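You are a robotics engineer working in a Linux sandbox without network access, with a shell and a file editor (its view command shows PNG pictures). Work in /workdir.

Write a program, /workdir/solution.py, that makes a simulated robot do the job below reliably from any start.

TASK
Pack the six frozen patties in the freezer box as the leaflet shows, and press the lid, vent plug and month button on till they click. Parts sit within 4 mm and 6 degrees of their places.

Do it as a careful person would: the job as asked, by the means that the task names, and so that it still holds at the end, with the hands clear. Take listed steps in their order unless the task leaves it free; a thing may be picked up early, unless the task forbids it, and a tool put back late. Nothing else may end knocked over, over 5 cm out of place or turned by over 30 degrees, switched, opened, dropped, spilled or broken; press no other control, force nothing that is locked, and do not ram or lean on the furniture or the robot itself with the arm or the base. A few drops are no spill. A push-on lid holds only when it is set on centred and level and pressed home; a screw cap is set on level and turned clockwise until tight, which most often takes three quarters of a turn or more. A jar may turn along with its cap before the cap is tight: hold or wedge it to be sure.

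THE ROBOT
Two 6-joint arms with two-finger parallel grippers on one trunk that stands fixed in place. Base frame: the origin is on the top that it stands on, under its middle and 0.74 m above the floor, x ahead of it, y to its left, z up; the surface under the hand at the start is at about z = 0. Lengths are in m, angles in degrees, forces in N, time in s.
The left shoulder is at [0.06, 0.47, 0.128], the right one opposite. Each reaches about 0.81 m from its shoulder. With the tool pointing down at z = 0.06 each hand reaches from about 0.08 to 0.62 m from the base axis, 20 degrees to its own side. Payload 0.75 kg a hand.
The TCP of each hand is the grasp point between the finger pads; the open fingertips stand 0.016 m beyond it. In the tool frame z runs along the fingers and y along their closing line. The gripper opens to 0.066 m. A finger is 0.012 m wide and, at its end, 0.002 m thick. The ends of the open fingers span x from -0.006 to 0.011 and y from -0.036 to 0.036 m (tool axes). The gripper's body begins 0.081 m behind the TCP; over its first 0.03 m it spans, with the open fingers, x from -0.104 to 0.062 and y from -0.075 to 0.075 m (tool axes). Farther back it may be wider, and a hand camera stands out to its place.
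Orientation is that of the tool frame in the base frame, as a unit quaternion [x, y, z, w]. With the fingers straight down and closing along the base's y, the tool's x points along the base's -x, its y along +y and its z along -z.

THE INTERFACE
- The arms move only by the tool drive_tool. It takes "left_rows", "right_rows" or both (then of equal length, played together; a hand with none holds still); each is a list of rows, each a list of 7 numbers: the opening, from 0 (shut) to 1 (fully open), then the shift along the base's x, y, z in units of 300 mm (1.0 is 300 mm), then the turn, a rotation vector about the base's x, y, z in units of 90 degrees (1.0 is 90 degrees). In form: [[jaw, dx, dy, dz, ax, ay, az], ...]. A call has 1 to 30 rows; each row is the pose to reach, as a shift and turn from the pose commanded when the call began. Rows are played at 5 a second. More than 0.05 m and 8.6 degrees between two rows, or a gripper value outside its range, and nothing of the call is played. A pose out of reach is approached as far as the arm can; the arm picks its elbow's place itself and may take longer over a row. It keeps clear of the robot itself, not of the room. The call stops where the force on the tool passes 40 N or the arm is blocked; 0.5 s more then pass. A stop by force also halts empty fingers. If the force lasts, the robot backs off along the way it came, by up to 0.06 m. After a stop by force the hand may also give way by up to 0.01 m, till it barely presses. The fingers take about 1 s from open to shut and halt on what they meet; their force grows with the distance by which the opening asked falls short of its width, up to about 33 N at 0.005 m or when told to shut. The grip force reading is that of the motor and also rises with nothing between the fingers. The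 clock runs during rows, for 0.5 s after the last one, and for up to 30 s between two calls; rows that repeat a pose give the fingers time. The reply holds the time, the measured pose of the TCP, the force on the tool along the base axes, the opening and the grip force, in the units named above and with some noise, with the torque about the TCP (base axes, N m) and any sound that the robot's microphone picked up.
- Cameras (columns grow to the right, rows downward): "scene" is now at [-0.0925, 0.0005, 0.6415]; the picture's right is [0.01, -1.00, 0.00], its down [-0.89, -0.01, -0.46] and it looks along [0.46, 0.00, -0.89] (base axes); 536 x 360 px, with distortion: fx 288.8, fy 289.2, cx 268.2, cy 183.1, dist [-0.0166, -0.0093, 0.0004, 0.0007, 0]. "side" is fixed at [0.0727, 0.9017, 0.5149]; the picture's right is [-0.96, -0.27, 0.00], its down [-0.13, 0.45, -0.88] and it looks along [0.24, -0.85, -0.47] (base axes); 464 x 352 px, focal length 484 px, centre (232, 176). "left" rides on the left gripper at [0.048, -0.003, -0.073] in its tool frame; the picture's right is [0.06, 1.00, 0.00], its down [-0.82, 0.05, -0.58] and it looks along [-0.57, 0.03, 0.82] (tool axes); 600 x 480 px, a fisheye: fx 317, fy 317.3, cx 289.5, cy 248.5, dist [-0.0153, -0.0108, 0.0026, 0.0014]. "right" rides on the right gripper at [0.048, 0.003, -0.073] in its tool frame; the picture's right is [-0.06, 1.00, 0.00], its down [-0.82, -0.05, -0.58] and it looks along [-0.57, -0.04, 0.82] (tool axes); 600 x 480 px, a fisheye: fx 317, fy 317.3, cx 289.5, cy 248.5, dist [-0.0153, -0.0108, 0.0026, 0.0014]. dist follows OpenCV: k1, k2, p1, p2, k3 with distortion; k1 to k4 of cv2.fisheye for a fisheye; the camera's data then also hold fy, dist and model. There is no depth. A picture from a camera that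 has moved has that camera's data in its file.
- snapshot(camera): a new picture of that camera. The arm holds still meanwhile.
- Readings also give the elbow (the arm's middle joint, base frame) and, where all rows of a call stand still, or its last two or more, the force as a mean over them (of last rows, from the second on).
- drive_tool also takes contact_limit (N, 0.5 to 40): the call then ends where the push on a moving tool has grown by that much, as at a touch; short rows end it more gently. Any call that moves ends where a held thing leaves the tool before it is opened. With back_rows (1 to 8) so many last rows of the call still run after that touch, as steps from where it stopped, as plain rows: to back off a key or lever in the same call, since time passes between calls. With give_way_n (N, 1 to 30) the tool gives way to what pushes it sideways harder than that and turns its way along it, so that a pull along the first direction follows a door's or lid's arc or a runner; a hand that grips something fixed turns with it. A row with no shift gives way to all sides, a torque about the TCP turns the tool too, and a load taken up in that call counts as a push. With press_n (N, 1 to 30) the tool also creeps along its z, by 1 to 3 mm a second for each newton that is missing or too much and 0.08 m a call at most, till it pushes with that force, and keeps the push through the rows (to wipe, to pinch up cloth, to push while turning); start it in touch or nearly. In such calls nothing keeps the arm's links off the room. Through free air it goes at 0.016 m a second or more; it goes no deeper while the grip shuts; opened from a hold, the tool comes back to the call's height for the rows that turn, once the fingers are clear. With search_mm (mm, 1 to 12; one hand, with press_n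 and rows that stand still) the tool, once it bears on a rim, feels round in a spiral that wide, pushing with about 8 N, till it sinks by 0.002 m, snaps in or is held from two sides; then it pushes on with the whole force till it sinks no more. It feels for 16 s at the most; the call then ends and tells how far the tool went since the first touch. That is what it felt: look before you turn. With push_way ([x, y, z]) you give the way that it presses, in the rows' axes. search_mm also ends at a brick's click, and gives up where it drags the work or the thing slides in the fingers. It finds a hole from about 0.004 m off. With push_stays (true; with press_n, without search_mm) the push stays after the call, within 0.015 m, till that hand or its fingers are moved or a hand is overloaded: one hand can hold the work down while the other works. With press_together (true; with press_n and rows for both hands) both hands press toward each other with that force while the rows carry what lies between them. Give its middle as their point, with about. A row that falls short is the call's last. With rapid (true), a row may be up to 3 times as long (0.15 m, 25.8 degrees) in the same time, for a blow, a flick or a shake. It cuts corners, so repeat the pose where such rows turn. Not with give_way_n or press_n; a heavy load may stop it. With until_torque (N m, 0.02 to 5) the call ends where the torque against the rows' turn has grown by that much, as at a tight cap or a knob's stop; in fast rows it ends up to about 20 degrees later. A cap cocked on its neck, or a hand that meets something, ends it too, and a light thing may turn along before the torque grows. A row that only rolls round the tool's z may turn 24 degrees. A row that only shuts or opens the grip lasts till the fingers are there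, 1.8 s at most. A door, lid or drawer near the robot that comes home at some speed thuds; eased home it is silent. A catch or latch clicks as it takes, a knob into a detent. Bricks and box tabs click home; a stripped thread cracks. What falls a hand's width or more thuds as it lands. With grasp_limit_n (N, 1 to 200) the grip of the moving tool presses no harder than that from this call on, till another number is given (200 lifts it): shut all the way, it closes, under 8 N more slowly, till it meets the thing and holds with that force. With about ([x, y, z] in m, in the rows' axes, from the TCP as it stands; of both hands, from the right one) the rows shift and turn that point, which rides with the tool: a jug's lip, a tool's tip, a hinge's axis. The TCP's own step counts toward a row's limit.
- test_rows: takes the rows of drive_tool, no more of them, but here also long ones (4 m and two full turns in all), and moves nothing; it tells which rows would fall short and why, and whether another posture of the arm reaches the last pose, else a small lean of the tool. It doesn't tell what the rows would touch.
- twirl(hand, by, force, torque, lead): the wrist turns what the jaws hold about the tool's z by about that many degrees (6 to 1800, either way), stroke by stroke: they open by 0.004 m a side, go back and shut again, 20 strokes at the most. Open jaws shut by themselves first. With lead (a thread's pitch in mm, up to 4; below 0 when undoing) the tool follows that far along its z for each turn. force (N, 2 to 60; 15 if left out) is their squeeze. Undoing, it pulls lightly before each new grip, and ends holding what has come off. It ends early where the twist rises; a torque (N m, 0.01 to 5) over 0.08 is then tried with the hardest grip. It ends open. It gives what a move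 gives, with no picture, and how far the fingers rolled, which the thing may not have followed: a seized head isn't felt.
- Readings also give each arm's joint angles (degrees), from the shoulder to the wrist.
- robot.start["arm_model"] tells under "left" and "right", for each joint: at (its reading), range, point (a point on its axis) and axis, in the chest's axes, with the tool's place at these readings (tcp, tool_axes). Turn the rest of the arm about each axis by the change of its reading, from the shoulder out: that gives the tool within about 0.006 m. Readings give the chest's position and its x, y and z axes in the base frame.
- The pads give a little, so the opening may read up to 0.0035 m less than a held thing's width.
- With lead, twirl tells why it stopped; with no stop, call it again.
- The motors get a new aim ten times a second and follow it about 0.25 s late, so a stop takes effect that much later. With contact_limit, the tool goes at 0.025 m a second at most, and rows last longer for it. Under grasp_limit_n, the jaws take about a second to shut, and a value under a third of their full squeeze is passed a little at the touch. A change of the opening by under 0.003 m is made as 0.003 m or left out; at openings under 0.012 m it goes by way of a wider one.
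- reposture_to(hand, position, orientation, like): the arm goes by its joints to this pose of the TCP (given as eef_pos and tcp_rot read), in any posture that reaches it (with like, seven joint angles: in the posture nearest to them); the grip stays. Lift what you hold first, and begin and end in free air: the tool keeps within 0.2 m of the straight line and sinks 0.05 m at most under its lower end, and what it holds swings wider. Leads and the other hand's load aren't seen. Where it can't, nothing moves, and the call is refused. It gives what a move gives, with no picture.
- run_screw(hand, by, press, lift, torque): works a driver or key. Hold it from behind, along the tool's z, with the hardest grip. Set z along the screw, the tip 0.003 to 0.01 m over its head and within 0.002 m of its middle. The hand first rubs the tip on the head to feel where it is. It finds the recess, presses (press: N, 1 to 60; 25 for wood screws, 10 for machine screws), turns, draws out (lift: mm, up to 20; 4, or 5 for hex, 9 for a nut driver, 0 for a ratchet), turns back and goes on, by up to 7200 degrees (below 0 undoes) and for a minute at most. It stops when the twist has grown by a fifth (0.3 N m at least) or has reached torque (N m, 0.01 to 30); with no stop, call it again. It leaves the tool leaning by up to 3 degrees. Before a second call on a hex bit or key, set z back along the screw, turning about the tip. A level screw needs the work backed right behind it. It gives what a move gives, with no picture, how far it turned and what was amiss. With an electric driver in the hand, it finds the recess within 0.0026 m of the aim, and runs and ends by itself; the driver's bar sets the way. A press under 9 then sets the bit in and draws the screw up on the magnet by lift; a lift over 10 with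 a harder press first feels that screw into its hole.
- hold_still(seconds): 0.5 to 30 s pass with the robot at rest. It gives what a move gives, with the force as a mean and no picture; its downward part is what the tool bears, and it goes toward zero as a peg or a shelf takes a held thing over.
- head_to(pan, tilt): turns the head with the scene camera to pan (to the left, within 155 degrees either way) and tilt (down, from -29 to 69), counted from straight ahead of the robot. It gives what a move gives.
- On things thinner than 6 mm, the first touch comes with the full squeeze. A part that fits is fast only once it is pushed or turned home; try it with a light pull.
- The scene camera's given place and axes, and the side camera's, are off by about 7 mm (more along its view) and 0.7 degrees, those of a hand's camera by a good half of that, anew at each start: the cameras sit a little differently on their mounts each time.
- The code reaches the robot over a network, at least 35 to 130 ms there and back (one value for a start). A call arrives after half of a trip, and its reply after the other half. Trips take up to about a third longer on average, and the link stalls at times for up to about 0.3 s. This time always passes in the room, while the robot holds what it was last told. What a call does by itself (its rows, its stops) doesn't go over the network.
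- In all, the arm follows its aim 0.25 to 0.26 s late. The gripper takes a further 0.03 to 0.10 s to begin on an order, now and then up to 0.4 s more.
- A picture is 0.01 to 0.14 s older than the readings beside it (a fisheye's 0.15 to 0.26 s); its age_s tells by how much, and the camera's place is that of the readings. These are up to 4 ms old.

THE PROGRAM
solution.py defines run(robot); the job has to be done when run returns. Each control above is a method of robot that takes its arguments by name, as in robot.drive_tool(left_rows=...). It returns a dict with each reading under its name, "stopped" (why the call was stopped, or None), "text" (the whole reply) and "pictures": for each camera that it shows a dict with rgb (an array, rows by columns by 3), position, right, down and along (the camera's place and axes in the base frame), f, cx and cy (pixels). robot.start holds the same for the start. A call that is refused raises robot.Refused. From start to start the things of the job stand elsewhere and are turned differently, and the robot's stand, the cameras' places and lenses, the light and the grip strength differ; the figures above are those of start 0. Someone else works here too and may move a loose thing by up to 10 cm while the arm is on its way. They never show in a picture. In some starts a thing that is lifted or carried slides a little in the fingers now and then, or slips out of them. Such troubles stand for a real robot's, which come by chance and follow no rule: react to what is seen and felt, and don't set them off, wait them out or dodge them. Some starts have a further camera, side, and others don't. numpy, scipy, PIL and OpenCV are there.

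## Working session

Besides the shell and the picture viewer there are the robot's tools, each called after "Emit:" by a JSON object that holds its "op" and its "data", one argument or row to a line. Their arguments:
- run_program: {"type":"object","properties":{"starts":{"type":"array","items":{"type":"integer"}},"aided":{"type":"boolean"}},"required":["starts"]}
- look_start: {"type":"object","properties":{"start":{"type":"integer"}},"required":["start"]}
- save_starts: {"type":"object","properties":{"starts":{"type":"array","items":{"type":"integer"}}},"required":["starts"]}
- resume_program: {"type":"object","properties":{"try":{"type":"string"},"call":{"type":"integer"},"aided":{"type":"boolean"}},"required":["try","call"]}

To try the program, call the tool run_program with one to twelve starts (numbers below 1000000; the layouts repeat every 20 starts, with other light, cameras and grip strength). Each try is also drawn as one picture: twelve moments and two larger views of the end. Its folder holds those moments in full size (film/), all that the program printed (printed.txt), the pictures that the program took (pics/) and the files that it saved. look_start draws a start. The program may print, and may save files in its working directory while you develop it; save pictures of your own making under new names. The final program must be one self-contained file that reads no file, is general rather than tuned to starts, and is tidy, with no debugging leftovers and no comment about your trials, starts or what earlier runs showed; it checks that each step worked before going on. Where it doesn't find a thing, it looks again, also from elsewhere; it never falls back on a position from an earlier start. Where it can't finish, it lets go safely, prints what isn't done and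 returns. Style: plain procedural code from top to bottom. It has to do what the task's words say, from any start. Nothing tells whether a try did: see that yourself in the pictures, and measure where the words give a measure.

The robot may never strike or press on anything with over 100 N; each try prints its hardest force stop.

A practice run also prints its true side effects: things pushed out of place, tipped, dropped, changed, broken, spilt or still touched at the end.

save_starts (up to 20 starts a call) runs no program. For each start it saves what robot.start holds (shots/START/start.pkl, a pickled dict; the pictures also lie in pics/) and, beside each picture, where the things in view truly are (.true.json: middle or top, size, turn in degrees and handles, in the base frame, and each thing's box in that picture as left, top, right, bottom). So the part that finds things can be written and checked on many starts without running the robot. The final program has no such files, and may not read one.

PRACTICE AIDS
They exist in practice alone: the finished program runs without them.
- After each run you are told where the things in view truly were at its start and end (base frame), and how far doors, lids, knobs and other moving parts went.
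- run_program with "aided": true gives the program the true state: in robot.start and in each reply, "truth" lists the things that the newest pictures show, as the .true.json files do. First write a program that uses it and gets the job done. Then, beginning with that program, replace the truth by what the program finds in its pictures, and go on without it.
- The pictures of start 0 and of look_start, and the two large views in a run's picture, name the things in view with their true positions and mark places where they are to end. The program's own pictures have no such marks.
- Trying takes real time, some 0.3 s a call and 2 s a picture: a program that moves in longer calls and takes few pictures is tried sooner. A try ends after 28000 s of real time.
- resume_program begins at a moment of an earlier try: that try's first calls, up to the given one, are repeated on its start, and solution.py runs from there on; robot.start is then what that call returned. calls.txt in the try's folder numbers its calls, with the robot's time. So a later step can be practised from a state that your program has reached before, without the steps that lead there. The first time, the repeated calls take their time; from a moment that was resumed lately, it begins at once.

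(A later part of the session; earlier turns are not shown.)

```bash
cd /workdir && sed -n 420,860p solution.py
```

```text
        uv, normal, rate = edge_geometry(pic, pose, edges)
        rate = np.einsum("ni,nij->nj", normal, rate)
        rough = looks[:, 8] * norm(rate[:, :3], axis=1)
        place, weight = edge_peaks(pic, uv, normal, looks, reach)
        offset = untwist(inv(expected) @ pose)
        spread = np.linalg.cholesky(inv(prior + rate.T @ rate / len(rate) / 9.0))
        tries = np.random.default_rng(0).normal(size=(starts, 6)) @ spread.T
        tries[0] = 0
        for width in widths:
            miss = (place - (tries @ rate.T)[:, :, None]) / np.hypot(width, rough)[:, None]
            near = weight * np.exp(-0.5 * miss ** 2)
            found = near.sum(2)
            aim = (near * place).sum(2) / (found + 1e-9)
            trust = found / (found + 0.3) / (looks[:, 7] ** 2 + rough ** 2 + (0.4 * width) ** 2) / 5
            info = (rate.T * trust[:, None]) @ rate
            tries = np.linalg.solve(info + prior, ((trust * aim) @ rate - prior @ offset)[..., None])[..., 0]
        away = tries + offset
        best = np.argmax(np.minimum(found, 1).sum(1) - 0.5 * ((away @ prior) * away).sum(1))
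        pose = pose @ twist(tries[best])
    return {"pose": pose, "share": np.mean(found[best] > 0.3), "info": info[best]}


# ---------------------------------------------------------------- finding things by colour in the head's picture

CELL = 0.0025
GRID = lattice(np.arange(-0.1, 0.68, CELL), np.arange(-0.72, 0.72, CELL))[:, :, 0]
# Lowest and highest blueness, pinkness and lightness against the table's wood, and how soft these bounds are.
TINTS = {"wood": ([-0.2, -0.09, -0.7], [0.17, 0.05, 0.45], 0.02),
         "box": ([0.04, -0.04, -0.45], [0.17, 0.06, 0.35], 0.02),
         "rack": ([0.14, -0.04, -0.25], [0.4, 0.11, 1.2], 0.03),
         "patty": ([-0.18, 0.05, -0.35], [0.12, 0.24, 0.8], 0.02),
         "lid": ([0.45, -0.4, -1.1], [1.4, 0.05, 0.3], 0.08),
         "plug": ([-1.1, 0.3, -2.4], [-0.15, 1.1, -0.05], 0.07),
         "button": ([-1.6, -1.5, -0.6], [-0.4, -0.35, 0.8], 0.1)}
LEAST_SCORE = {"rack": 0.6, "lid": 0.5, "patty": 0.67, "plug": 0.6, "button": 0.4}
LEAFLET_HALF_WIDTH = 0.21
HALF_SIZE = {"box": (BOX_X, BOX_Y), "rack": (RACK_X, RACK_Y), "lid": (LID_X, LID_Y)}


def tints_at(pic, height):
    """The picture laid flat at this height, as blueness, pinkness and lightness against the table's wood."""
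    uv = project(pic, mapped(inv(camera_pose(pic)), GRID + height * UP))
    red, green, blue = np.log(sample(smooth(pic), uv) + 6).transpose(2, 0, 1)
    tints, shown = np.dstack([(blue - red) / 2, (blue + red) / 2 - green, green]), in_picture(pic, uv, 0)
    wood = shown & (abs(GRID[..., 0] - 0.22) < 0.2) & (abs(GRID[..., 1]) < 0.2)
    return np.where(shown[..., None], tints - np.median(tints[wood], axis=0), 0)


def likeness(tints, kind):
    low, high, soft = TINTS[kind]
    inside = np.minimum(tints - low, high - tints) / (soft * np.array([1, 1, 4]))
    return np.clip(0.5 + 0.5 * inside.min(-1), 0, 1).astype(np.float32)


def outside(kind, pose, points):
    """How far points lie outside the footprint of a thing; below zero inside."""
    local = mapped(inv(levelled(pose)), points)[..., :2]
    if kind in RADIUS:
        return norm(local, axis=-1) - RADIUS[kind]
    beyond = abs(local) - HALF_SIZE[kind]
    return norm(np.maximum(beyond, 0), axis=-1) + np.minimum(beyond.max(-1), 0)


def band_mean(image, kind, yaw, inner, outer):
    """At each place, the image's mean over a band round the outline of a thing that stands there."""
    steps = np.arange(-48, 49) * CELL
    depth = outside(kind, frame(yaw=yaw), lattice(steps, steps)[:, :, 0])
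    band = ((depth >= inner) & (depth < outer)).astype(np.float32)
    return cv2.filter2D(image, -1, band / band.sum())


def sightings(pic, kind, height, allowed):
    """The places where the thing's colour fills its outline and ends there, the best first."""
    tints = tints_at(pic, height)
    own = likeness(tints, kind)
    foreign = np.max([likeness(tints, other) for other in (kind, "rack", "lid", "patty")], axis=0)
    yaws, rim = ([0.0], 0.02) if kind in RADIUS else (np.arange(-90.0, 90.0, 6.0), 0.013)
    scores = np.array([band_mean(own, kind, yaw, -0.025, -0.002) * (1 - band_mean(foreign, kind, yaw, 0.005, rim))
                       for yaw in yaws])
    score, found = scores.max(0) * allowed, []
    while len(found) < 8:
        peak = np.unravel_index(cv2.GaussianBlur(score, (0, 0), 1.5).argmax(), score.shape)
        if score[peak] < LEAST_SCORE[kind]:
            break
        found.append(frame(*GRID[peak][:2], height, yaws[scores[:, peak[0], peak[1]].argmax()]))
        score = score * (outside(kind, found[-1], GRID) > 0.02)
    return found


def sight_box(pic, allowed, filled):
    """Fits the box's outline round the likeliest patches of clear plastic and filling; the best fit comes first."""
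    tints = tints_at(pic, BOX_HEIGHT / 2)
    own = np.max([likeness(tints, kind) for kind in (("box", "rack", "patty") if filled else ("box",))], axis=0)
    score = (cv2.GaussianBlur(own, (0, 0), 0.035 / CELL) - 0.8 * cv2.GaussianBlur(own, (0, 0), 0.09 / CELL)) * allowed
    camera, found = camera_pose(pic), []
    for _ in range(2):
        peak = np.unravel_index(score.argmax(), score.shape)
        pose = search_edges(pic, inv(camera) @ frame(*GRID[peak][:2], BOX_HEIGHT), MODELS["box"], [], 0.04, 90)
        fit = fit_edges(pic, pose, MODELS["box"], [], pose, np.diag([0.008, 0.008, 0.004, 0.01, 0.01, 0.1]) ** 2)
        if fit and fit["share"] > 0.25:
            found.append((fit["share"] * score[peak], at_height(levelled(camera @ fit["pose"]), BOX_HEIGHT)))
        score = score * (norm(GRID - GRID[peak], axis=-1) > 0.1)
    return [pose for _, pose in sorted(found, key=lambda entry: -entry[0])]


def sight_leaflet(pic):
    """The middle of the leaflet's foot: where the wide stretch of printed paper at the back begins."""
    tints = tints_at(pic, 0.0)
    paper = np.maximum(likeness(tints, "rack"), likeness(tints, "lid"))
    stripes = cv2.blur(paper, (int(2 * LEAFLET_HALF_WIDTH / CELL), 1)) * (abs(GRID[..., 1]) < 0.25)
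    behind = np.cumsum(stripes[::-1] - 0.4, axis=0)[::-1]
    return GRID[np.unravel_index(behind.argmax(), behind.shape)][:2]


# ---------------------------------------------------------------- the arms
# An arm's state is what its readings get wrong (six joint offsets, a twist of the tool and a height),
# followed by x, y, z and yaw of the thing that its camera looked at last.

JOINTS = [0, 1, 3, 4, 5, 6]
PLAY = np.radians([0.16, 0.82, 0.37, 0.11, 0.14, 0.15])  # how far friction lets each joint trail its command
STICKING = np.radians(0.2)  # and how much farther before a joint at rest breaks loose
STATE_SPREAD = np.r_[np.radians([1.2, 0.9, 0.9, 2.8, 1.8, 1.2]), [0.002] * 3, np.radians([0.7, 0.7, 1.5]), 0.002,
                     np.ones(4)]
FULL_OPENING = 0.066
PAD_X = 0.0028  # the middle of the fingertips along the tool's x
ARM_LENGTH, HAND_LENGTH = 0.604, 0.2  # from the shoulder to the wrist, and from there to the TCP
FOOT_RADIUS = 0.1235  # the robot lets the TCP come no nearer to an arm's first axis
TRAVEL_HEIGHT = 0.14
WRIST_RANGE = 165.0
FRICTION_FORCE, GRIP_FORCE, HOME_FORCE, PRESS_FORCE = 5.5, 15.0, 23.0, 34.0
GRIP_WIDTH = {"box": 0.0026, "rack": 0.0073, "lid": 0.0155, "patty": 0.0525, "plug": 0.0228, "button": 0.0347}
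ROW_UNITS = np.array([0.3] * 3 + [np.pi / 2] * 3)
BODY = lattice(np.linspace(-0.104, 0.062, 7), np.linspace(-0.075, 0.075, 7), [-0.081]).reshape(-1, 3)


class Trouble(Exception):
    """A step did not work."""


def new_arm(start, name):
    model = start["arm_model"][name]
    chest = from_axes(start["chest axes"], start["chest position"])
    axes = np.array(model["axis"])[JOINTS] @ chest[:3, :3].T
    arm = {"name": name, "axes": axes / norm(axes, axis=1)[:, None], "points": mapped(chest, model["point"])[JOINTS],
           "zero": np.radians(model["at"])[JOINTS], "range": np.radians(model["range"])[JOINTS],
           "zero pose": chest @ from_axes(model["tool_axes"], model["tcp"]),
           "state": np.zeros(17), "cov": np.diag(STATE_SPREAD ** 2), "linked": None,
           "play": np.zeros(6), "jaw": FULL_OPENING, "held": None}
    take_readings(arm, start)
    arm["mount"] = arm["stated mount"] = inv(chain(arm, arm["joints"])[0]) @ camera_pose(start["pictures"][name])
    return arm


def chain(arm, joints):
    """The tool's pose as it is read at these joint angles, and how it moves with each of them."""
    pose, axes, points = np.eye(4), [], []
    for axis, point, angle in zip(arm["axes"], arm["points"], joints - arm["zero"]):
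        axes.append(pose[:3, :3] @ axis)
        points.append(mapped(pose, point))
        turn = twist(np.r_[0, 0, 0, axis * angle])
        turn[:3, 3] = point - turn[:3, :3] @ point
        pose = pose @ turn
    pose = pose @ arm["zero pose"]
    return pose, np.c_[np.cross(axes, pose[:3, 3] - np.array(points)), axes].T


def solve_chain(arm, pose, joints):
    for _ in range(20):
        reached, rate = chain(arm, joints)
        miss = gap(pose, reached)
        if norm(miss) < 2e-5:
            return joints
        joints = joints + np.clip(np.linalg.solve(rate.T @ rate + 1e-6 * np.eye(6), rate.T @ miss), -0.3, 0.3)
    raise Trouble("a place is out of the %s arm's reach" % arm["name"])


def tool_pose(arm, state=None):
    """Where the tool truly is, as far as the arm's errors are known."""
    state = arm["state"] if state is None else state
    return frame(z=state[12]) @ chain(arm, arm["joints"] + state[:6])[0] @ twist(state[6:12])


def joints_for(arm, pose, joints):
    state = arm["state"]
    return solve_chain(arm, frame(z=-state[12]) @ pose @ inv(twist(state[6:12])), joints + state[:6]) - state[:6]


def take_readings(arm, reply):
    """Joint angles that agree best with both the angles and the pose that were read, each of them rounded."""
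    name = arm["name"]
    pose = twist(np.r_[reply[name + "_eef_pos"], Rotation.from_quat(reply[name + "_tcp_rot"]).as_rotvec()])
    joints = np.radians(reply[name + "_joint angles"])[JOINTS]
    reached, rate = chain(arm, joints)
    weighted = rate.T * ([100.0] * 3 + [0.7] * 3)
    arm["joints"] = joints + np.linalg.solve(weighted @ rate + np.eye(6), weighted @ gap(pose, reached))
    arm["opening"] = reply[name + "_opening"]
    arm["force"] = np.array(reply.get(name + "_mean force", reply[name + "_ft_force"]))


def unrolled(arm, pose):
    """A pose as bearing and distance from the shoulder, height, turn of the wrist and lean of the tool."""
    dx, dy = pose[:2, 3] - arm["points"][0, :2]
    bearing, yaw = np.degrees(np.arctan2(dy, dx)), yaw_of(pose)
    lean = untwist(inv(frame(yaw=yaw) @ FINGERS_DOWN) @ pose)[3:]
    return np.r_[bearing, np.hypot(dx, dy), pose[2, 3], wrapped(yaw - bearing), lean]


def rolled(arm, parts):
    upright = frame(*arm["points"][0, :2], 0, parts[0]) @ frame(parts[1], 0, parts[2], parts[3]) @ FINGERS_DOWN
    return upright @ twist(np.r_[0, 0, 0, parts[4:]])


def spare_reach(arm, pose):
    """How much farther from the shoulder the arm could hold the tool."""
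    return ARM_LENGTH - norm(mapped(pose, [0, 0, -HAND_LENGTH]) - arm["points"][1])


def within_reach(arm, pose):
    """The pose, drawn in where the arm is too short and pushed out where the fingers would come too near its foot."""
    parts = unrolled(arm, pose)
    parts[1] += min(spare_reach(arm, pose) - 0.008, 0)
    if parts[1] < 0.15 and parts[2] < 0.11:
        as_read = chain(arm, joints_for(arm, pose, arm["joints"]))[0]
        parts[1] += max(FOOT_RADIUS - unrolled(arm, as_read)[1], 0)
    return rolled(arm, parts)


def led(play, step):
    """How far the command must lead each joint after this step of the joints."""
    bound = np.maximum(PLAY, np.minimum(abs(play), PLAY + STICKING) - abs(step))
    return np.clip(play + 8 * step, -bound, bound)


def let_go(arm):
    """Notes that the held thing has left the fingers, and where."""
    arm["held"]["pose"] = levelled(tool_pose(arm) @ arm["grip"])
    arm["held"] = arm["linked"] = None


def send(rig, arm, commands, still=1, **options):
    """Plays a list of joint commands as rows, and keeps track of how far the command leads the joints."""
    commands = [arm["joints"] + arm["play"]] + commands
    commands += commands[-1:] * still
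    poses = [chain(arm, command)[0] for command in commands]
    rows = [[arm["jaw"] / FULL_OPENING] + (gap(pose, poses[0]) / ROW_UNITS).tolist() for pose in poses[1:]]
    reply = rig["robot"].drive_tool(**{arm["name"] + "_rows": rows}, **options)
    take_readings(arm, reply)
    arm["play"] = commands[-1] - arm["joints"]
    rig["clicks"] += any("snap" in line or "click" in line for line in reply["text"].split("\n") if "heard" in line)
    if reply["stopped"]:
        arm["play"] = np.zeros(6)
    thing = arm["held"]
    if thing and (arm["opening"] < GRIP_WIDTH[thing["kind"]] / 2 or "left the tool" in (reply["stopped"] or "")):
        let_go(arm)
        raise Trouble("the %s slipped out of the fingers" % thing["kind"])
    if reply["stopped"]:
        raise Trouble("the %s arm was %s" % (arm["name"], reply["stopped"]))


def drive(rig, arm, path):
    """Plays a list of tool poses, leading each joint by what its friction holds back."""
    began = joints = arm["joints"]
    play, commands = arm["play"], []
    for pose in path:
        goal = joints_for(arm, pose, joints)
        joints, play = goal, led(play, goal - joints)
        commands.append(joints + play)
    send(rig, arm, commands)
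    sliding = (abs(arm["joints"] - began) > 0.002) & (abs(play) >= PLAY)
    arm["play"] = np.where(sliding, play, np.clip(arm["play"], -PLAY - STICKING, PLAY + STICKING))


def between(arm, start, goal, share):
    """A pose on the way from start to goal: nearly a straight line, but never close past the shoulder."""
    a, b = unrolled(arm, start), unrolled(arm, goal)
    parts, swing = a + (b - a) * share, np.radians(b[0] - a[0])
    parts[1] = max(parts[1] * np.cos(swing / 2) / np.cos(swing * (share - 0.5)), min(a[1], b[1], 0.28))
    return rolled(arm, parts)


def move(rig, arm, goal, step=0.035):
    """Eases the tool to the goal, by at most about step in a row."""
    here, goal = tool_pose(arm), within_reach(arm, goal)
    start, end = unrolled(arm, here), unrolled(arm, goal)
    way = end - start
    length = norm([np.radians(way[0]) * max(start[1], end[1]), way[1], way[2]])
    turn = max(norm([way[0] + way[3], *np.degrees(way[4:])]), abs(way[3]) / 2)
    count = int(1.5 * max(length / step, turn / 7.0)) + 4
    if count > 27:
        move(rig, arm, between(arm, here, goal, 0.5), step)
        return move(rig, arm, goal, step)
    shares = np.arange(1, count + 1) / count
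    drive(rig, arm, [within_reach(arm, between(arm, here, goal, share)) for share in shares ** 2 * (3 - 2 * shares)])


def settle(rig, arm, goal, within=0.0006):
    """Moves to the goal and corrects until the tool is there sideways."""
    goal = within_reach(arm, goal)
    for _ in range(7):
        move(rig, arm, goal, 0.015)
        miss = gap(goal, tool_pose(arm))
        if max(norm(miss[:2]), abs(miss[2]) / 4, norm(miss[3:]) * 0.08) < within:
            break


def lower(rig, arm, goal, step):
    """Straight down to the goal in short steps; gives the height that is left where something is in the way."""
    left, stalls, deeper = tool_pose(arm)[2, 3] - goal[2, 3], 0, 0
    for _ in range(25):
        if left < 0.0015 or stalls > 1:
            break
        force, aim = arm["force"][2], left - left / np.ceil(left / step)
        move(rig, arm, shifted(goal, (aim - deeper) * UP), 0.01)
        before, left = left, tool_pose(arm)[2, 3] - goal[2, 3]
        # A step that falls short without force has met only the joints' friction, and the next one aims deeper.
        short, bearing = left > (before + aim) / 2, arm["force"][2] > FRICTION_FORCE
        deeper = min(deeper + 0.001, 0.003) if short and not bearing else 0
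        stalls += (short and bearing) + 2 * (left > aim + 0.002 and arm["force"][2] > max(force, 0) + 8)
    return left


def rise(rig, arm, height, step=0.035):
    """Straight up; the first stretch is made in short moves, each of which keeps the tool on its line."""
    start = tool_pose(arm)
    for z in start[2, 3] + np.array([0.008, 0.025]):
        if z < height - 0.01:
            move(rig, arm, at_height(start, z), 0.01)
    if start[2, 3] < height - 0.005:
        move(rig, arm, at_height(start, height), step)


def bear_down(rig, arm, spot, deeper):
    """Pushes a little harder and keeps the tip over the spot; loads only shoulder and elbow, so the wrist stays put."""
    rate = chain(arm, arm["joints"])[1]
    load = rate[2] * [0, 1, 1, 0, 0, 0]
    drift = gap(at_height(spot, tool_pose(arm)[2, 3]), tool_pose(arm))
    more = 0.5 * np.linalg.solve(rate, drift) - deeper * load / (load @ load)
    send(rig, arm, [arm["joints"] + arm["play"] + share * more for share in (0.5, 1.0)], still=2)


def clicked(rig, thing):
    return rig["clicks"] > thing["clicks before"]


def press(rig, arm, thing, spot, depth):
    """Pushes down at the spot, no farther than depth, until the thing clicks, and then on till it sits flat."""
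    for _ in range(50):
        enough = HOME_FORCE if clicked(rig, thing) else PRESS_FORCE
        if arm["force"][2] > enough or tool_pose(arm)[2, 3] < spot[2, 3] - depth:
            break
        bear_down(rig, arm, spot, 0.002)
    thing["home"] = clicked(rig, thing)
    move(rig, arm, at_height(spot, tool_pose(arm)[2, 3]), 0.01)


def drag(rig, arm, shift):
    """Bears lightly on what lies under the fingertips and draws it along by the level shift."""
    spot = tool_pose(arm)
    for _ in range(4):
        bear_down(rig, arm, spot, 0.002)
        if arm["force"][2] > FRICTION_FORCE:
            break
    spot = shifted(spot, shift)
    for _ in range(14):
        if gap(spot, tool_pose(arm))[:2] @ shift[:2] < 0.001 * norm(shift[:2]):
            break
        bear_down(rig, arm, spot, 0.0)
    move(rig, arm, tool_pose(arm), 0.01)


def set_jaw(rig, arm, opening):
    arm["jaw"] = opening
    send(rig, arm, [], still=3, grasp_limit_n=GRIP_FORCE)


def room(rig, arm, pose):
    """The least distance from the gripper's body to the head's post, the arm's own foot and the leaning leaflet."""
    points = mapped(pose, BODY)
    post = norm(points[:, :2], axis=1) - 0.035
    foot = norm(points[:, :2] - arm["points"][0, :2], axis=1) - 0.055
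    leaflet = np.maximum(rig["leaflet"][0] + 0.3 * points[:, 2] - points[:, 0],
                         abs(points[:, 1] - rig["leaflet"][1]) - LEAFLET_HALF_WIDTH)
    return min(post.min(), foot.min(), leaflet.min())


def travel(rig, arm, goal, height=TRAVEL_HEIGHT):
    """Up to the height, over to the goal and down to it. Where room is short, the wrist turns out in the open."""
    rise(rig, arm, height)
    here, over = tool_pose(arm), at_height(goal, max(height, goal[2, 3]))
    rooms = [room(rig, arm, between(arm, here, over, share)) for share in np.linspace(0, 1, 25)]
    if min(rooms) < min(rooms[0], rooms[-1], 0.025) - 0.003:
        for end in (here, over):
            open_place = np.array([-35 * np.sign(arm["points"][0, 1]), 0.3, over[2, 3], unrolled(arm, end)[3], 0, 0, 0])
            move(rig, arm, rolled(arm, open_place))
    move(rig, arm, over)
    if goal[2, 3] < height:
        move(rig, arm, goal)


def park(rig, arm, outward=0.0):
    """Takes the hand aside, out of the head's view and the other hand's way."""
    goal = rolled(arm, np.array([outward * np.sign(arm["points"][0, 1]), 0.23, 0.21, 0, 0, 0, 0]))
    if norm(gap(goal, tool_pose(arm))[:3]) > 0.03:
        travel(rig, arm, goal)


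# ---------------------------------------------------------------- looking with a hand's camera

LOOK_NOISE = np.diag(np.r_[[0.0003] * 3, np.radians([0.15] * 3)] ** 2)
STATE_DRIFT = np.diag(np.r_[np.radians([0.05] * 6), np.zeros(11)] ** 2)
GRIP_SPREAD = np.r_[0.003, 0.0007, 0.003, np.radians([1.0, 4.0, 1.5])]
ROUND_GRIP_SPREAD = np.r_[0.003, 0.0005, 0.002, np.radians([0.3, 1.5, 0.3])]


def take_picture(rig, arm):
    return rig["robot"].snapshot(camera=arm["name"])["pictures"][arm["name"]]


def best_fit(fits, favour=0.0):
    """The fit that found the largest share of its edges; the first one is favoured by so much."""
    return max(filter(None, fits), key=lambda fit: fit["share"] + favour * (fit is fits[0]), default=None)


def fit_fingers(pic, stated, opening):
    """Finds the black fingers in their own camera's picture."""
    model = finger_model(opening)
    edges = model["edges"][::3]
    normal = edge_geometry(pic, stated, edges)[1]
    shifts = lattice(np.arange(-14, 15), np.arange(-12, 13), np.arange(-20, 21, 2)).reshape(-1, 1, 3) / 1000
    uv = project(pic, mapped(stated, edges[:, :3] + shifts))
    light = np.log(smooth(pic, 2.0).mean(2) + 10)
    score = np.clip(sample(light, uv + 4 * normal) - sample(light, uv - 4 * normal), 0, 1).mean(1)
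    pose = stated @ frame(*shifts[score.argmax(), 0])
    return fit_edges(pic, pose, model, [], pose, np.diag([0.004 ** 2] * 3 + [0.001 ** 2] * 3))


def calibrate_camera(rig, arm):
    """Measures where the camera sits on the gripper, against one background after another."""
    best = None
    side = np.sign(arm["points"][0, 1])
    for x, y, yaw in ((0.2, 0.14, -70), (0.22, 0.12, -120), (0.25, 0.15, -30), (0.2, 0.25, -100)):
```

```bash
cd /workdir && sed -n 860,1200p solution.py
```

```text
    for x, y, yaw in ((0.2, 0.14, -70), (0.22, 0.12, -120), (0.25, 0.15, -30), (0.2, 0.25, -100)):
        travel(rig, arm, frame(x, side * y, 0.17, side * yaw) @ FINGERS_DOWN)
        best = best_fit([best, fit_fingers(take_picture(rig, arm), inv(arm["stated mount"]), arm["opening"])])
        if best and best["share"] > 0.9:
            break
    if best is None or best["share"] < 0.5:
        raise Trouble("the %s camera does not show its fingers" % arm["name"])
    arm["mount"] = inv(best["pose"])


def covers_for(arm, others=()):
    """What may stand between this hand's camera and a thing: the gripper, its load and the other things."""
    tool = inv(arm["mount"])
    covers = [(tool, gripper_solids(arm["opening"]))]
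    if arm["held"]:
        covers.append((tool @ arm["grip"], COVERS[arm["held"]["kind"]]))
    return covers + [(tool @ inv(tool_pose(arm)) @ other["pose"], COVERS[other["kind"]]) for other in others]


def pose_in(state):
    return frame(*state[13:16], np.degrees(state[16]))


def in_camera(arm, state):
    return inv(tool_pose(arm, state) @ arm["mount"]) @ pose_in(state)


def refine(arm, pic, model, covers, state, cov):
    """Fits the model, and corrects the thing's place and the arm's errors together."""
    expected = in_camera(arm, state)
    rate = np.array([untwist(inv(expected) @ in_camera(arm, state + step)) for step in 1e-4 * np.eye(17)]).T / 1e-4
    spread = rate @ cov @ rate.T + LOOK_NOISE
    fit = fit_edges(pic, expected, model, covers, expected, spread)
    if fit:
        gain = cov @ rate.T @ inv(spread)
        fit["state"] = state + gain @ untwist(inv(expected) @ fit["pose"])
        fit["cov"] = cov - gain @ (spread - inv(inv(spread) + fit["info"])) @ gain.T
    return fit


def fit_level(arm, pic, thing, covers, span, turn, doubt=0.0):
    """The best fit of the thing as it stands level at its usual height, within span and turn of its last place.

    With doubt, that share of the first uncertainty about the arm's errors is taken up again.
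    """
    model, spread = MODELS[thing["kind"]], 0.01 if span else 0.002
    flips = (0, 180) if thing["kind"] == "lid" and span > 0.02 else (0,)
    # As long as the wrist's errors are unknown, the search begins from several guesses at them.
    bends = np.radians([0, -2.5, 2.5, -5, 5]) if arm["cov"][3, 3] > np.radians(1.5) ** 2 else [0.0]
    fits = []
    for flip, pitch, roll in product(flips, bends, bends[:3]):
        state, cov = arm["state"].copy(), arm["cov"] + doubt * np.diag(STATE_SPREAD ** 2)
        state[3:5] += pitch, 1.3 * roll
        camera = tool_pose(arm, state) @ arm["mount"]
        found = camera @ search_edges(pic, inv(camera) @ thing["pose"] @ frame(yaw=flip), model, covers, span, turn)
        state[13:] = *found[:2, 3], thing["rests at"], np.radians(yaw_of(found))
        cov[13:], cov[:, 13:] = 0, 0
        cov[13:, 13:] = np.diag([spread, spread, thing["height spread"], 5 * spread]) ** 2
        fits.append(refine(arm, pic, model, covers, state, cov))
    if arm["linked"] is thing:
        fits.append(refine(arm, pic, model, covers, arm["state"], arm["cov"]))
    return best_fit(fits[::-1], 0.04 * (arm["linked"] is thing))


def fit_askew(arm, pic, thing, covers, span, turn):
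    """The best fit of the thing as it leans or lies on something else; the arm's errors count as known."""
    model, back = MODELS[thing["kind"]], inv(tool_pose(arm) @ arm["mount"])
    lean = np.radians(15 if thing["kind"] in RADIUS else 5)
    flips = (0, 180) if thing["kind"] == "lid" else (0,)
    guesses = [back @ thing["pose"]]
    for height, flip in product((0.002, 0.011, 0.02), flips):
        level = at_height(levelled(thing["pose"]), thing["rests at"] + height) @ frame(yaw=flip)
        found = search_edges(pic, back @ level, model, covers, span, turn)
        guesses += [found @ twist([0, 0, 0, a * lean, b * lean, 0]) for a, b in ((1, 0), (-1, 0), (0, 1), (0, -1))]
    cov = np.diag([0.004, 0.004, 0.004, lean, lean, 0.1]) ** 2
    return best_fit([fit_edges(pic, guess, model, covers, guess, cov) for guess in guesses])


def least_share(arm, thing):
    """The share of its edges that a thing must show to count as found."""
    if thing["kind"] in PEG_X and "holder" in thing:
        return 0.4  # plug and button lie on spots of their own colour
    if arm["held"] and arm["held"]["kind"] == "lid":
        return 0.3  # past the lid, the box shows as one faint line
    return LEAST_SHARE[thing["kind"]]


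def locate(arm, pic, thing, span, others=()):
    """Looks for the thing within span of its last place, and updates that place if it is there."""
    kind, least = thing["kind"], least_share(arm, thing)
    search = (arm, pic, thing, covers_for(arm, others), span, 0 if kind in RADIUS else min(10, 400 * span))
    fit = fit_level(*search)
    # Where a thing that surely stands level fits poorly, the arm's errors may have been misjudged.
    if thing["sits"] and not arm["held"] and not (fit and fit["share"] > 0.85):
        fit = best_fit([fit, fit_level(*search, doubt=0.5)], 0.06)
    share = fit["share"] if fit else 0
    if share < least + 0.17 and not thing["sits"] and kind not in PEG_X:
        askew = fit_askew(*search)
        if askew and askew["share"] > max(share, least, 0.6) + 0.12:
            thing["pose"], arm["linked"] = tool_pose(arm) @ arm["mount"] @ askew["pose"], None
            return askew
    if share < least:
        return None
    arm["state"], arm["cov"], arm["linked"] = fit["state"], fit["cov"] + STATE_DRIFT, thing
    thing["pose"] = pose_in(fit["state"])
    return fit


def look_at(rig, arm, thing, span, others=()):
    """Locates the thing from where the hand is, else from a little higher and farther back; gives the picture.

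    With no span, the look only refines a place that has just been seen, as far as the thing shows.
    """
    for step in (None, frame(x=0.015, z=-0.015)):
        if step is not None:
            move(rig, arm, tool_pose(arm) @ step)
        pic = take_picture(rig, arm)
        if arm["held"]:
            measure_grip(arm, pic)
        if locate(arm, pic, thing, span, others) or not span:
            return pic
    raise Trouble("the %s is not where it was" % thing["kind"])


def measure_grip(arm, pic):
    """Updates how the held thing sits in the fingers; if it has slid or swung, it is sought farther off."""
    kind, tool = arm["held"]["kind"], inv(arm["mount"])
    covers = [(tool, gripper_solids(arm["opening"]))]
    back = inv(arm["grip"])
    lever = np.cross(back[:3, 3], back[:3, :3], axisb=0, axisc=0)
    to_thing = np.block([[back[:3, :3], lever], [np.zeros((3, 3)), back[:3, :3]]])
    cov = to_thing @ np.diag((ROUND_GRIP_SPREAD if kind in RADIUS else GRIP_SPREAD) ** 2) @ to_thing.T
    pinch = frame(x=PAD_X, z=0.01)
    slides = [pinch @ twist([x, 0, z, 0, np.radians(pitch), 0]) @ inv(pinch)
              for x in (0, -0.006, 0.006) for z in (0, 0.005) for pitch in (0, -9, 9)]
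    fits = []
    for slide in slides:
        expected = tool @ slide @ arm["grip"]
        fits.append(fit_edges(pic, expected, MODELS[kind], covers, expected, cov))
        if fits[0] and fits[0]["share"] > LEAST_SHARE[kind] + 0.1:
            break
    fit = best_fit(fits, 0.05)
    # A rack stands out poorly against the one below it.
    if not fit or fit["share"] < LEAST_SHARE[kind] - 0.07 * (kind == "rack"):
        raise Trouble("the %s does not sit right in the fingers" % kind)
    arm["grip"] = arm["mount"] @ fit["pose"]


# ---------------------------------------------------------------- the survey

ORDER = ["rack", "patty", "patty"] * 3 + ["lid", "plug", "button"]
PUSH_FITS = ("lid", "plug", "button")
SIGHT_HEIGHT = {"lid": 0.016, "rack": 0.008, "patty": 0.012, "plug": 0.009, "button": 0.009}
# the TCP's height over the thing's origin, where that origin lies along the tool's x, and the opening before the grip
GRIPS = {"rack": (0.026, -0.008, 0.022), "lid": (0.02, -0.008, 0.036), "patty": (0.0262, PAD_X, FULL_OPENING),
         "plug": (0.0205, PAD_X, 0.038), "button": (0.0205, PAD_X, 0.05)}


def loose_thing(kind, place):
    """A part that lies on the table or on a tray."""
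    height = 0.002 + LID_DEPTH * (kind == "lid")
    return {"kind": kind, "pose": at_height(place, height), "rests at": height, "height spread": 0.002, "sits": False}


def hand_over(pose, yaw, height, x=PAD_X):
    """The tool pointing down at this height over the pose, whose origin then lies at the tool's x."""
    return frame(*pose[:2, 3], pose[2, 3] + height, yaw) @ FINGERS_DOWN @ frame(x=-x)


def leaned(pose, lean):
    """The tool leaned by some degrees about the line through its fingertips, whose lower corners keep their height."""
    tips = frame(x=PAD_X, z=0.016)
    return shifted(pose @ tips @ twist([0, 0, 0, 0, np.radians(lean), 0]) @ inv(tips), 0.00008 * abs(lean) * UP)


def nearest_arm(rig, pose):
    return min(rig["arms"], key=lambda arm: norm(pose[:2, 3] - arm["points"][0, :2]))


def make_way(rig, arm):
    for other in rig["arms"]:
        if other is not arm:
            park(rig, other)


def ease(rig, arm, pose):
    """How well the arm can hold the tool like this: by reach and room round the hand, then by an unturned wrist."""
    _, distance, _, wrist, _, lean, _ = unrolled(arm, pose)
    sine, cosine = np.sin(np.radians(wrist)), np.cos(np.radians(wrist))
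    # The robot keeps its gripper's body off the arm's foot; that body is narrowest on the camera's side.
    off_foot = distance - 0.147 - 0.047 * min(1.3 * abs(sine), 1) + 0.046 * lean * cosine
    return (min(room(rig, arm, pose), 0.03) + min(spare_reach(arm, pose) - 0.02, 0) + 10 * min(off_foot, 0)
            - 0.01 * abs(wrist) / 180 - (abs(wrist) > WRIST_RANGE))


def packed(rig, kind):
    return [thing for thing in rig["packed"] if thing["kind"] == kind]


def loose(rig, kind):
    return [thing for thing in rig["loose"] if thing["kind"] == kind]


def failures_at(rig, place):
    """The tool's poses at which something has gone wrong over this place."""
    return [pose for pose in rig["failures"] if apart(pose, place) < 0.03]


def outer_part(rig):
    """What shows of the box from above: the lid once it is on."""
    return (packed(rig, "lid") or [rig["box"]])[0]


def carry_along(rig, thing):
    """The box and all in it follow one of its parts that has been located anew."""
    rig["box"]["pose"] = thing["pose"] @ inv(thing["seat"])
    for part in rig["packed"]:
        part["pose"] = rig["box"]["pose"] @ part["seat"]


def look_at_box(rig, arm):
    """Locates the box from above, with the fingers across its long axis, as they bring racks and lid."""
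    outer = outer_part(rig)
    make_way(rig, arm)
    arm["jaw"] = FULL_OPENING
    view = max((hand_over(outer["pose"], yaw_of(outer["pose"]) + turn, 0.075) for turn in (90, -90)),
               key=lambda pose: ease(rig, arm, pose))
    travel(rig, arm, view)
    look_at(rig, arm, outer, 0.045, packed(rig, "plug"))
    carry_along(rig, outer)
    rig["last arm"] = arm


def survey(rig, wanted):
    """Finds the box and the loose parts with the head's camera, turning it about till the wanted kind shows."""
    box, outer, box_found = rig["box"], outer_part(rig), False
    for pan, outward in ((4, 0), (22, 30), (-18, -20)):
        for arm in rig["arms"]:
            park(rig, arm, outward)
        rig["robot"].head_to(pan=pan, tilt=60)
        pic = rig["robot"].snapshot(camera="scene")["pictures"]["scene"]
        rig["leaflet"] = sight_leaflet(pic)
        reach = np.min([norm(GRID[..., :2] - arm["points"][0, :2], axis=-1) for arm in rig["arms"]], axis=0)
        allowed = GRID[..., 0] < rig["leaflet"][0]
        allowed |= abs(GRID[..., 1] - rig["leaflet"][1]) > LEAFLET_HALF_WIDTH + 0.03
        allowed &= (reach > 0.08) & (reach < 0.66) & (GRID[..., 0] > -0.07)
        near = abs(GRID[..., 1]) < 0.35 if box["pose"] is None else outside("box", box["pose"], GRID) < 0.07
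        if outer is box:
            places = sight_box(pic, allowed & near, bool(rig["packed"]))
        else:
            places = sightings(pic, "lid", outer["rests at"], near)
        for place in places:
            known = outer["pose"]
            turn = 0 if known is None or abs(wrapped(yaw_of(place) - yaw_of(known))) < 90 else 180
            outer["pose"] = place @ frame(yaw=turn)
            try:
                look_at_box(rig, nearest_arm(rig, place))
                break
            except Trouble:
                outer["pose"] = known
        else:
            continue
        # The hand has seen the box more exactly; the head's picture is shifted to agree with it.
        error = (outer["pose"] - place)[:3, 3] * [1, 1, 0]
        pic["position"] = np.array(pic["position"]) + error
        rig["leaflet"] = rig["leaflet"] + error[:2]
        back = inv(box["pose"])
        behind_box = blocked(block(0, 0, LID_X, LID_Y, -BOX_HEIGHT, 0.01, 0.004), mapped(back, pic["position"]),
                             mapped(back, GRID.reshape(-1, 3))).reshape(allowed.shape)
        rig["bare"] = (likeness(tints_at(pic, 0.006), "wood") > 0.4) | behind_box
        rig["loose"] = []
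        for kind, height in SIGHT_HEIGHT.items():
            places = sightings(pic, kind, height, allowed & ~behind_box)
            places.sort(key=lambda pose: len(failures_at(rig, pose)) // 2)
            for pose in places[:ORDER.count(kind) - len(packed(rig, kind))]:
                rig["loose"].append(loose_thing(kind, pose))
                allowed &= outside(kind, pose, GRID) > 0
        if wanted is None or loose(rig, wanted):
            return
        box_found = True
    if not box_found or wanted not in RADIUS:
        raise Trouble("the %s is nowhere to be seen" % (wanted if box_found else "box"))
    # The box may hide a small thing from the head; a hand is sent to look behind it.
    places = [shifted(box["pose"], [BOX_X + 0.04, y, 0]) for y in (-0.04, 0.04)]
    rig["loose"].append(loose_thing(wanted, min(places, key=lambda pose: len(failures_at(rig, pose)))))


# ---------------------------------------------------------------- bringing the box within reach of both hands


def box_ease(arms, pose, off_post=0.115):
    """How much reach and room the hands have to spare over the two ends of a box that stands like this."""
    ends = [hand_over(pose @ frame(x=x), yaw_of(pose) + 90, 0.06) for x in PEG_X.values()]
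    return min(min(spare_reach(arm, end), norm(end[:2, 3]) - off_post) for arm in arms for end in ends)


def box_spot(rig):
    """A bare spot on the table where both hands reach the box well."""
    taken = ~rig["bare"]
    for thing in rig["loose"]:
        taken |= outside(thing["kind"], thing["pose"], GRID) < 0.012
    taken = GRID[cv2.morphologyEx(taken.astype(np.uint8), cv2.MORPH_OPEN, np.ones((3, 3))) > 0]
    taken = taken[(abs(taken[:, 0] - 0.22) < 0.2) & (abs(taken[:, 1]) < 0.2)]
    spots = [frame(x, y, BOX_HEIGHT) for x in np.arange(0.19, 0.26, 0.01) for y in np.arange(-0.07, 0.071, 0.005)]
    margins = [(box_ease(rig["arms"], spot), np.min(outside("box", spot, taken), initial=0.04)) for spot in spots]
    return spots[np.argmax([min(pair) + 0.1 * sum(pair) for pair in margins])]


def box_holds(rig):
    """The ways to take the box, as tool poses in its frame: by the middle of a wall, or by the lid's handle."""
    if packed(rig, "lid"):
        return [hand_over(frame(z=LID_PLATE), yaw, GRIPS["lid"][0]) for yaw in (90, -90)]
    x, y = BOX_X - BOX_WALL / 2, BOX_Y - BOX_WALL / 2
    walls = [(frame(y=y), 0), (frame(y=-y), 0), (frame(x=x), 90), (frame(x=-x), 90)]
    return [hand_over(wall, yaw + flip, -0.002) for wall, yaw in walls for flip in (0, 180)]


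def bring_box(rig, arms):
    """Sets the box down in the middle, its long axis pointing ahead, unless it stands well enough for these arms."""
    box, outer = rig["box"], outer_part(rig)
    goal = box_spot(rig) @ frame(yaw=180 * (abs(wrapped(yaw_of(box["pose"]))) > 90))
    turn = wrapped(yaw_of(goal) - yaw_of(box["pose"]))
    # Once there is something in the box, it is moved only if it has to be.
    most_turn, off_post, spare = (35, 0.085, 0.0) if rig["packed"] else (20, 0.115, 0.008)
    if abs(turn) < most_turn and box_ease(arms, box["pose"], off_post) > min(spare, box_ease(arms, goal) - 0.015):
        return

    def merit(choice):
        arm, hold = choice
        ends = [shifted(pose @ hold, 0.04 * UP) for pose in (box["pose"], goal)]
        start, end = (unrolled(arm, pose) for pose in ends)
        long_way_round = abs(end[0] + end[3] - start[0] - start[3] - turn) > 90
        return min(ease(rig, arm, pose) for pose in ends) - 0.1 * abs(hold[0, 3]) - long_way_round

    arm, hold = max(((arm, hold) for arm in rig["arms"] for hold in box_holds(rig)), key=merit)
    make_way(rig, arm)
    arm["jaw"] = 0.02 if outer is box else GRIPS["lid"][2]
    for height, span in ((0.075, 0.03), (0.045, 0.01)):
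        travel(rig, arm, shifted(box["pose"] @ hold, height * UP), BOX_HEIGHT + height)
        look_at(rig, arm, outer, span, packed(rig, "plug"))
        carry_along(rig, outer)
```

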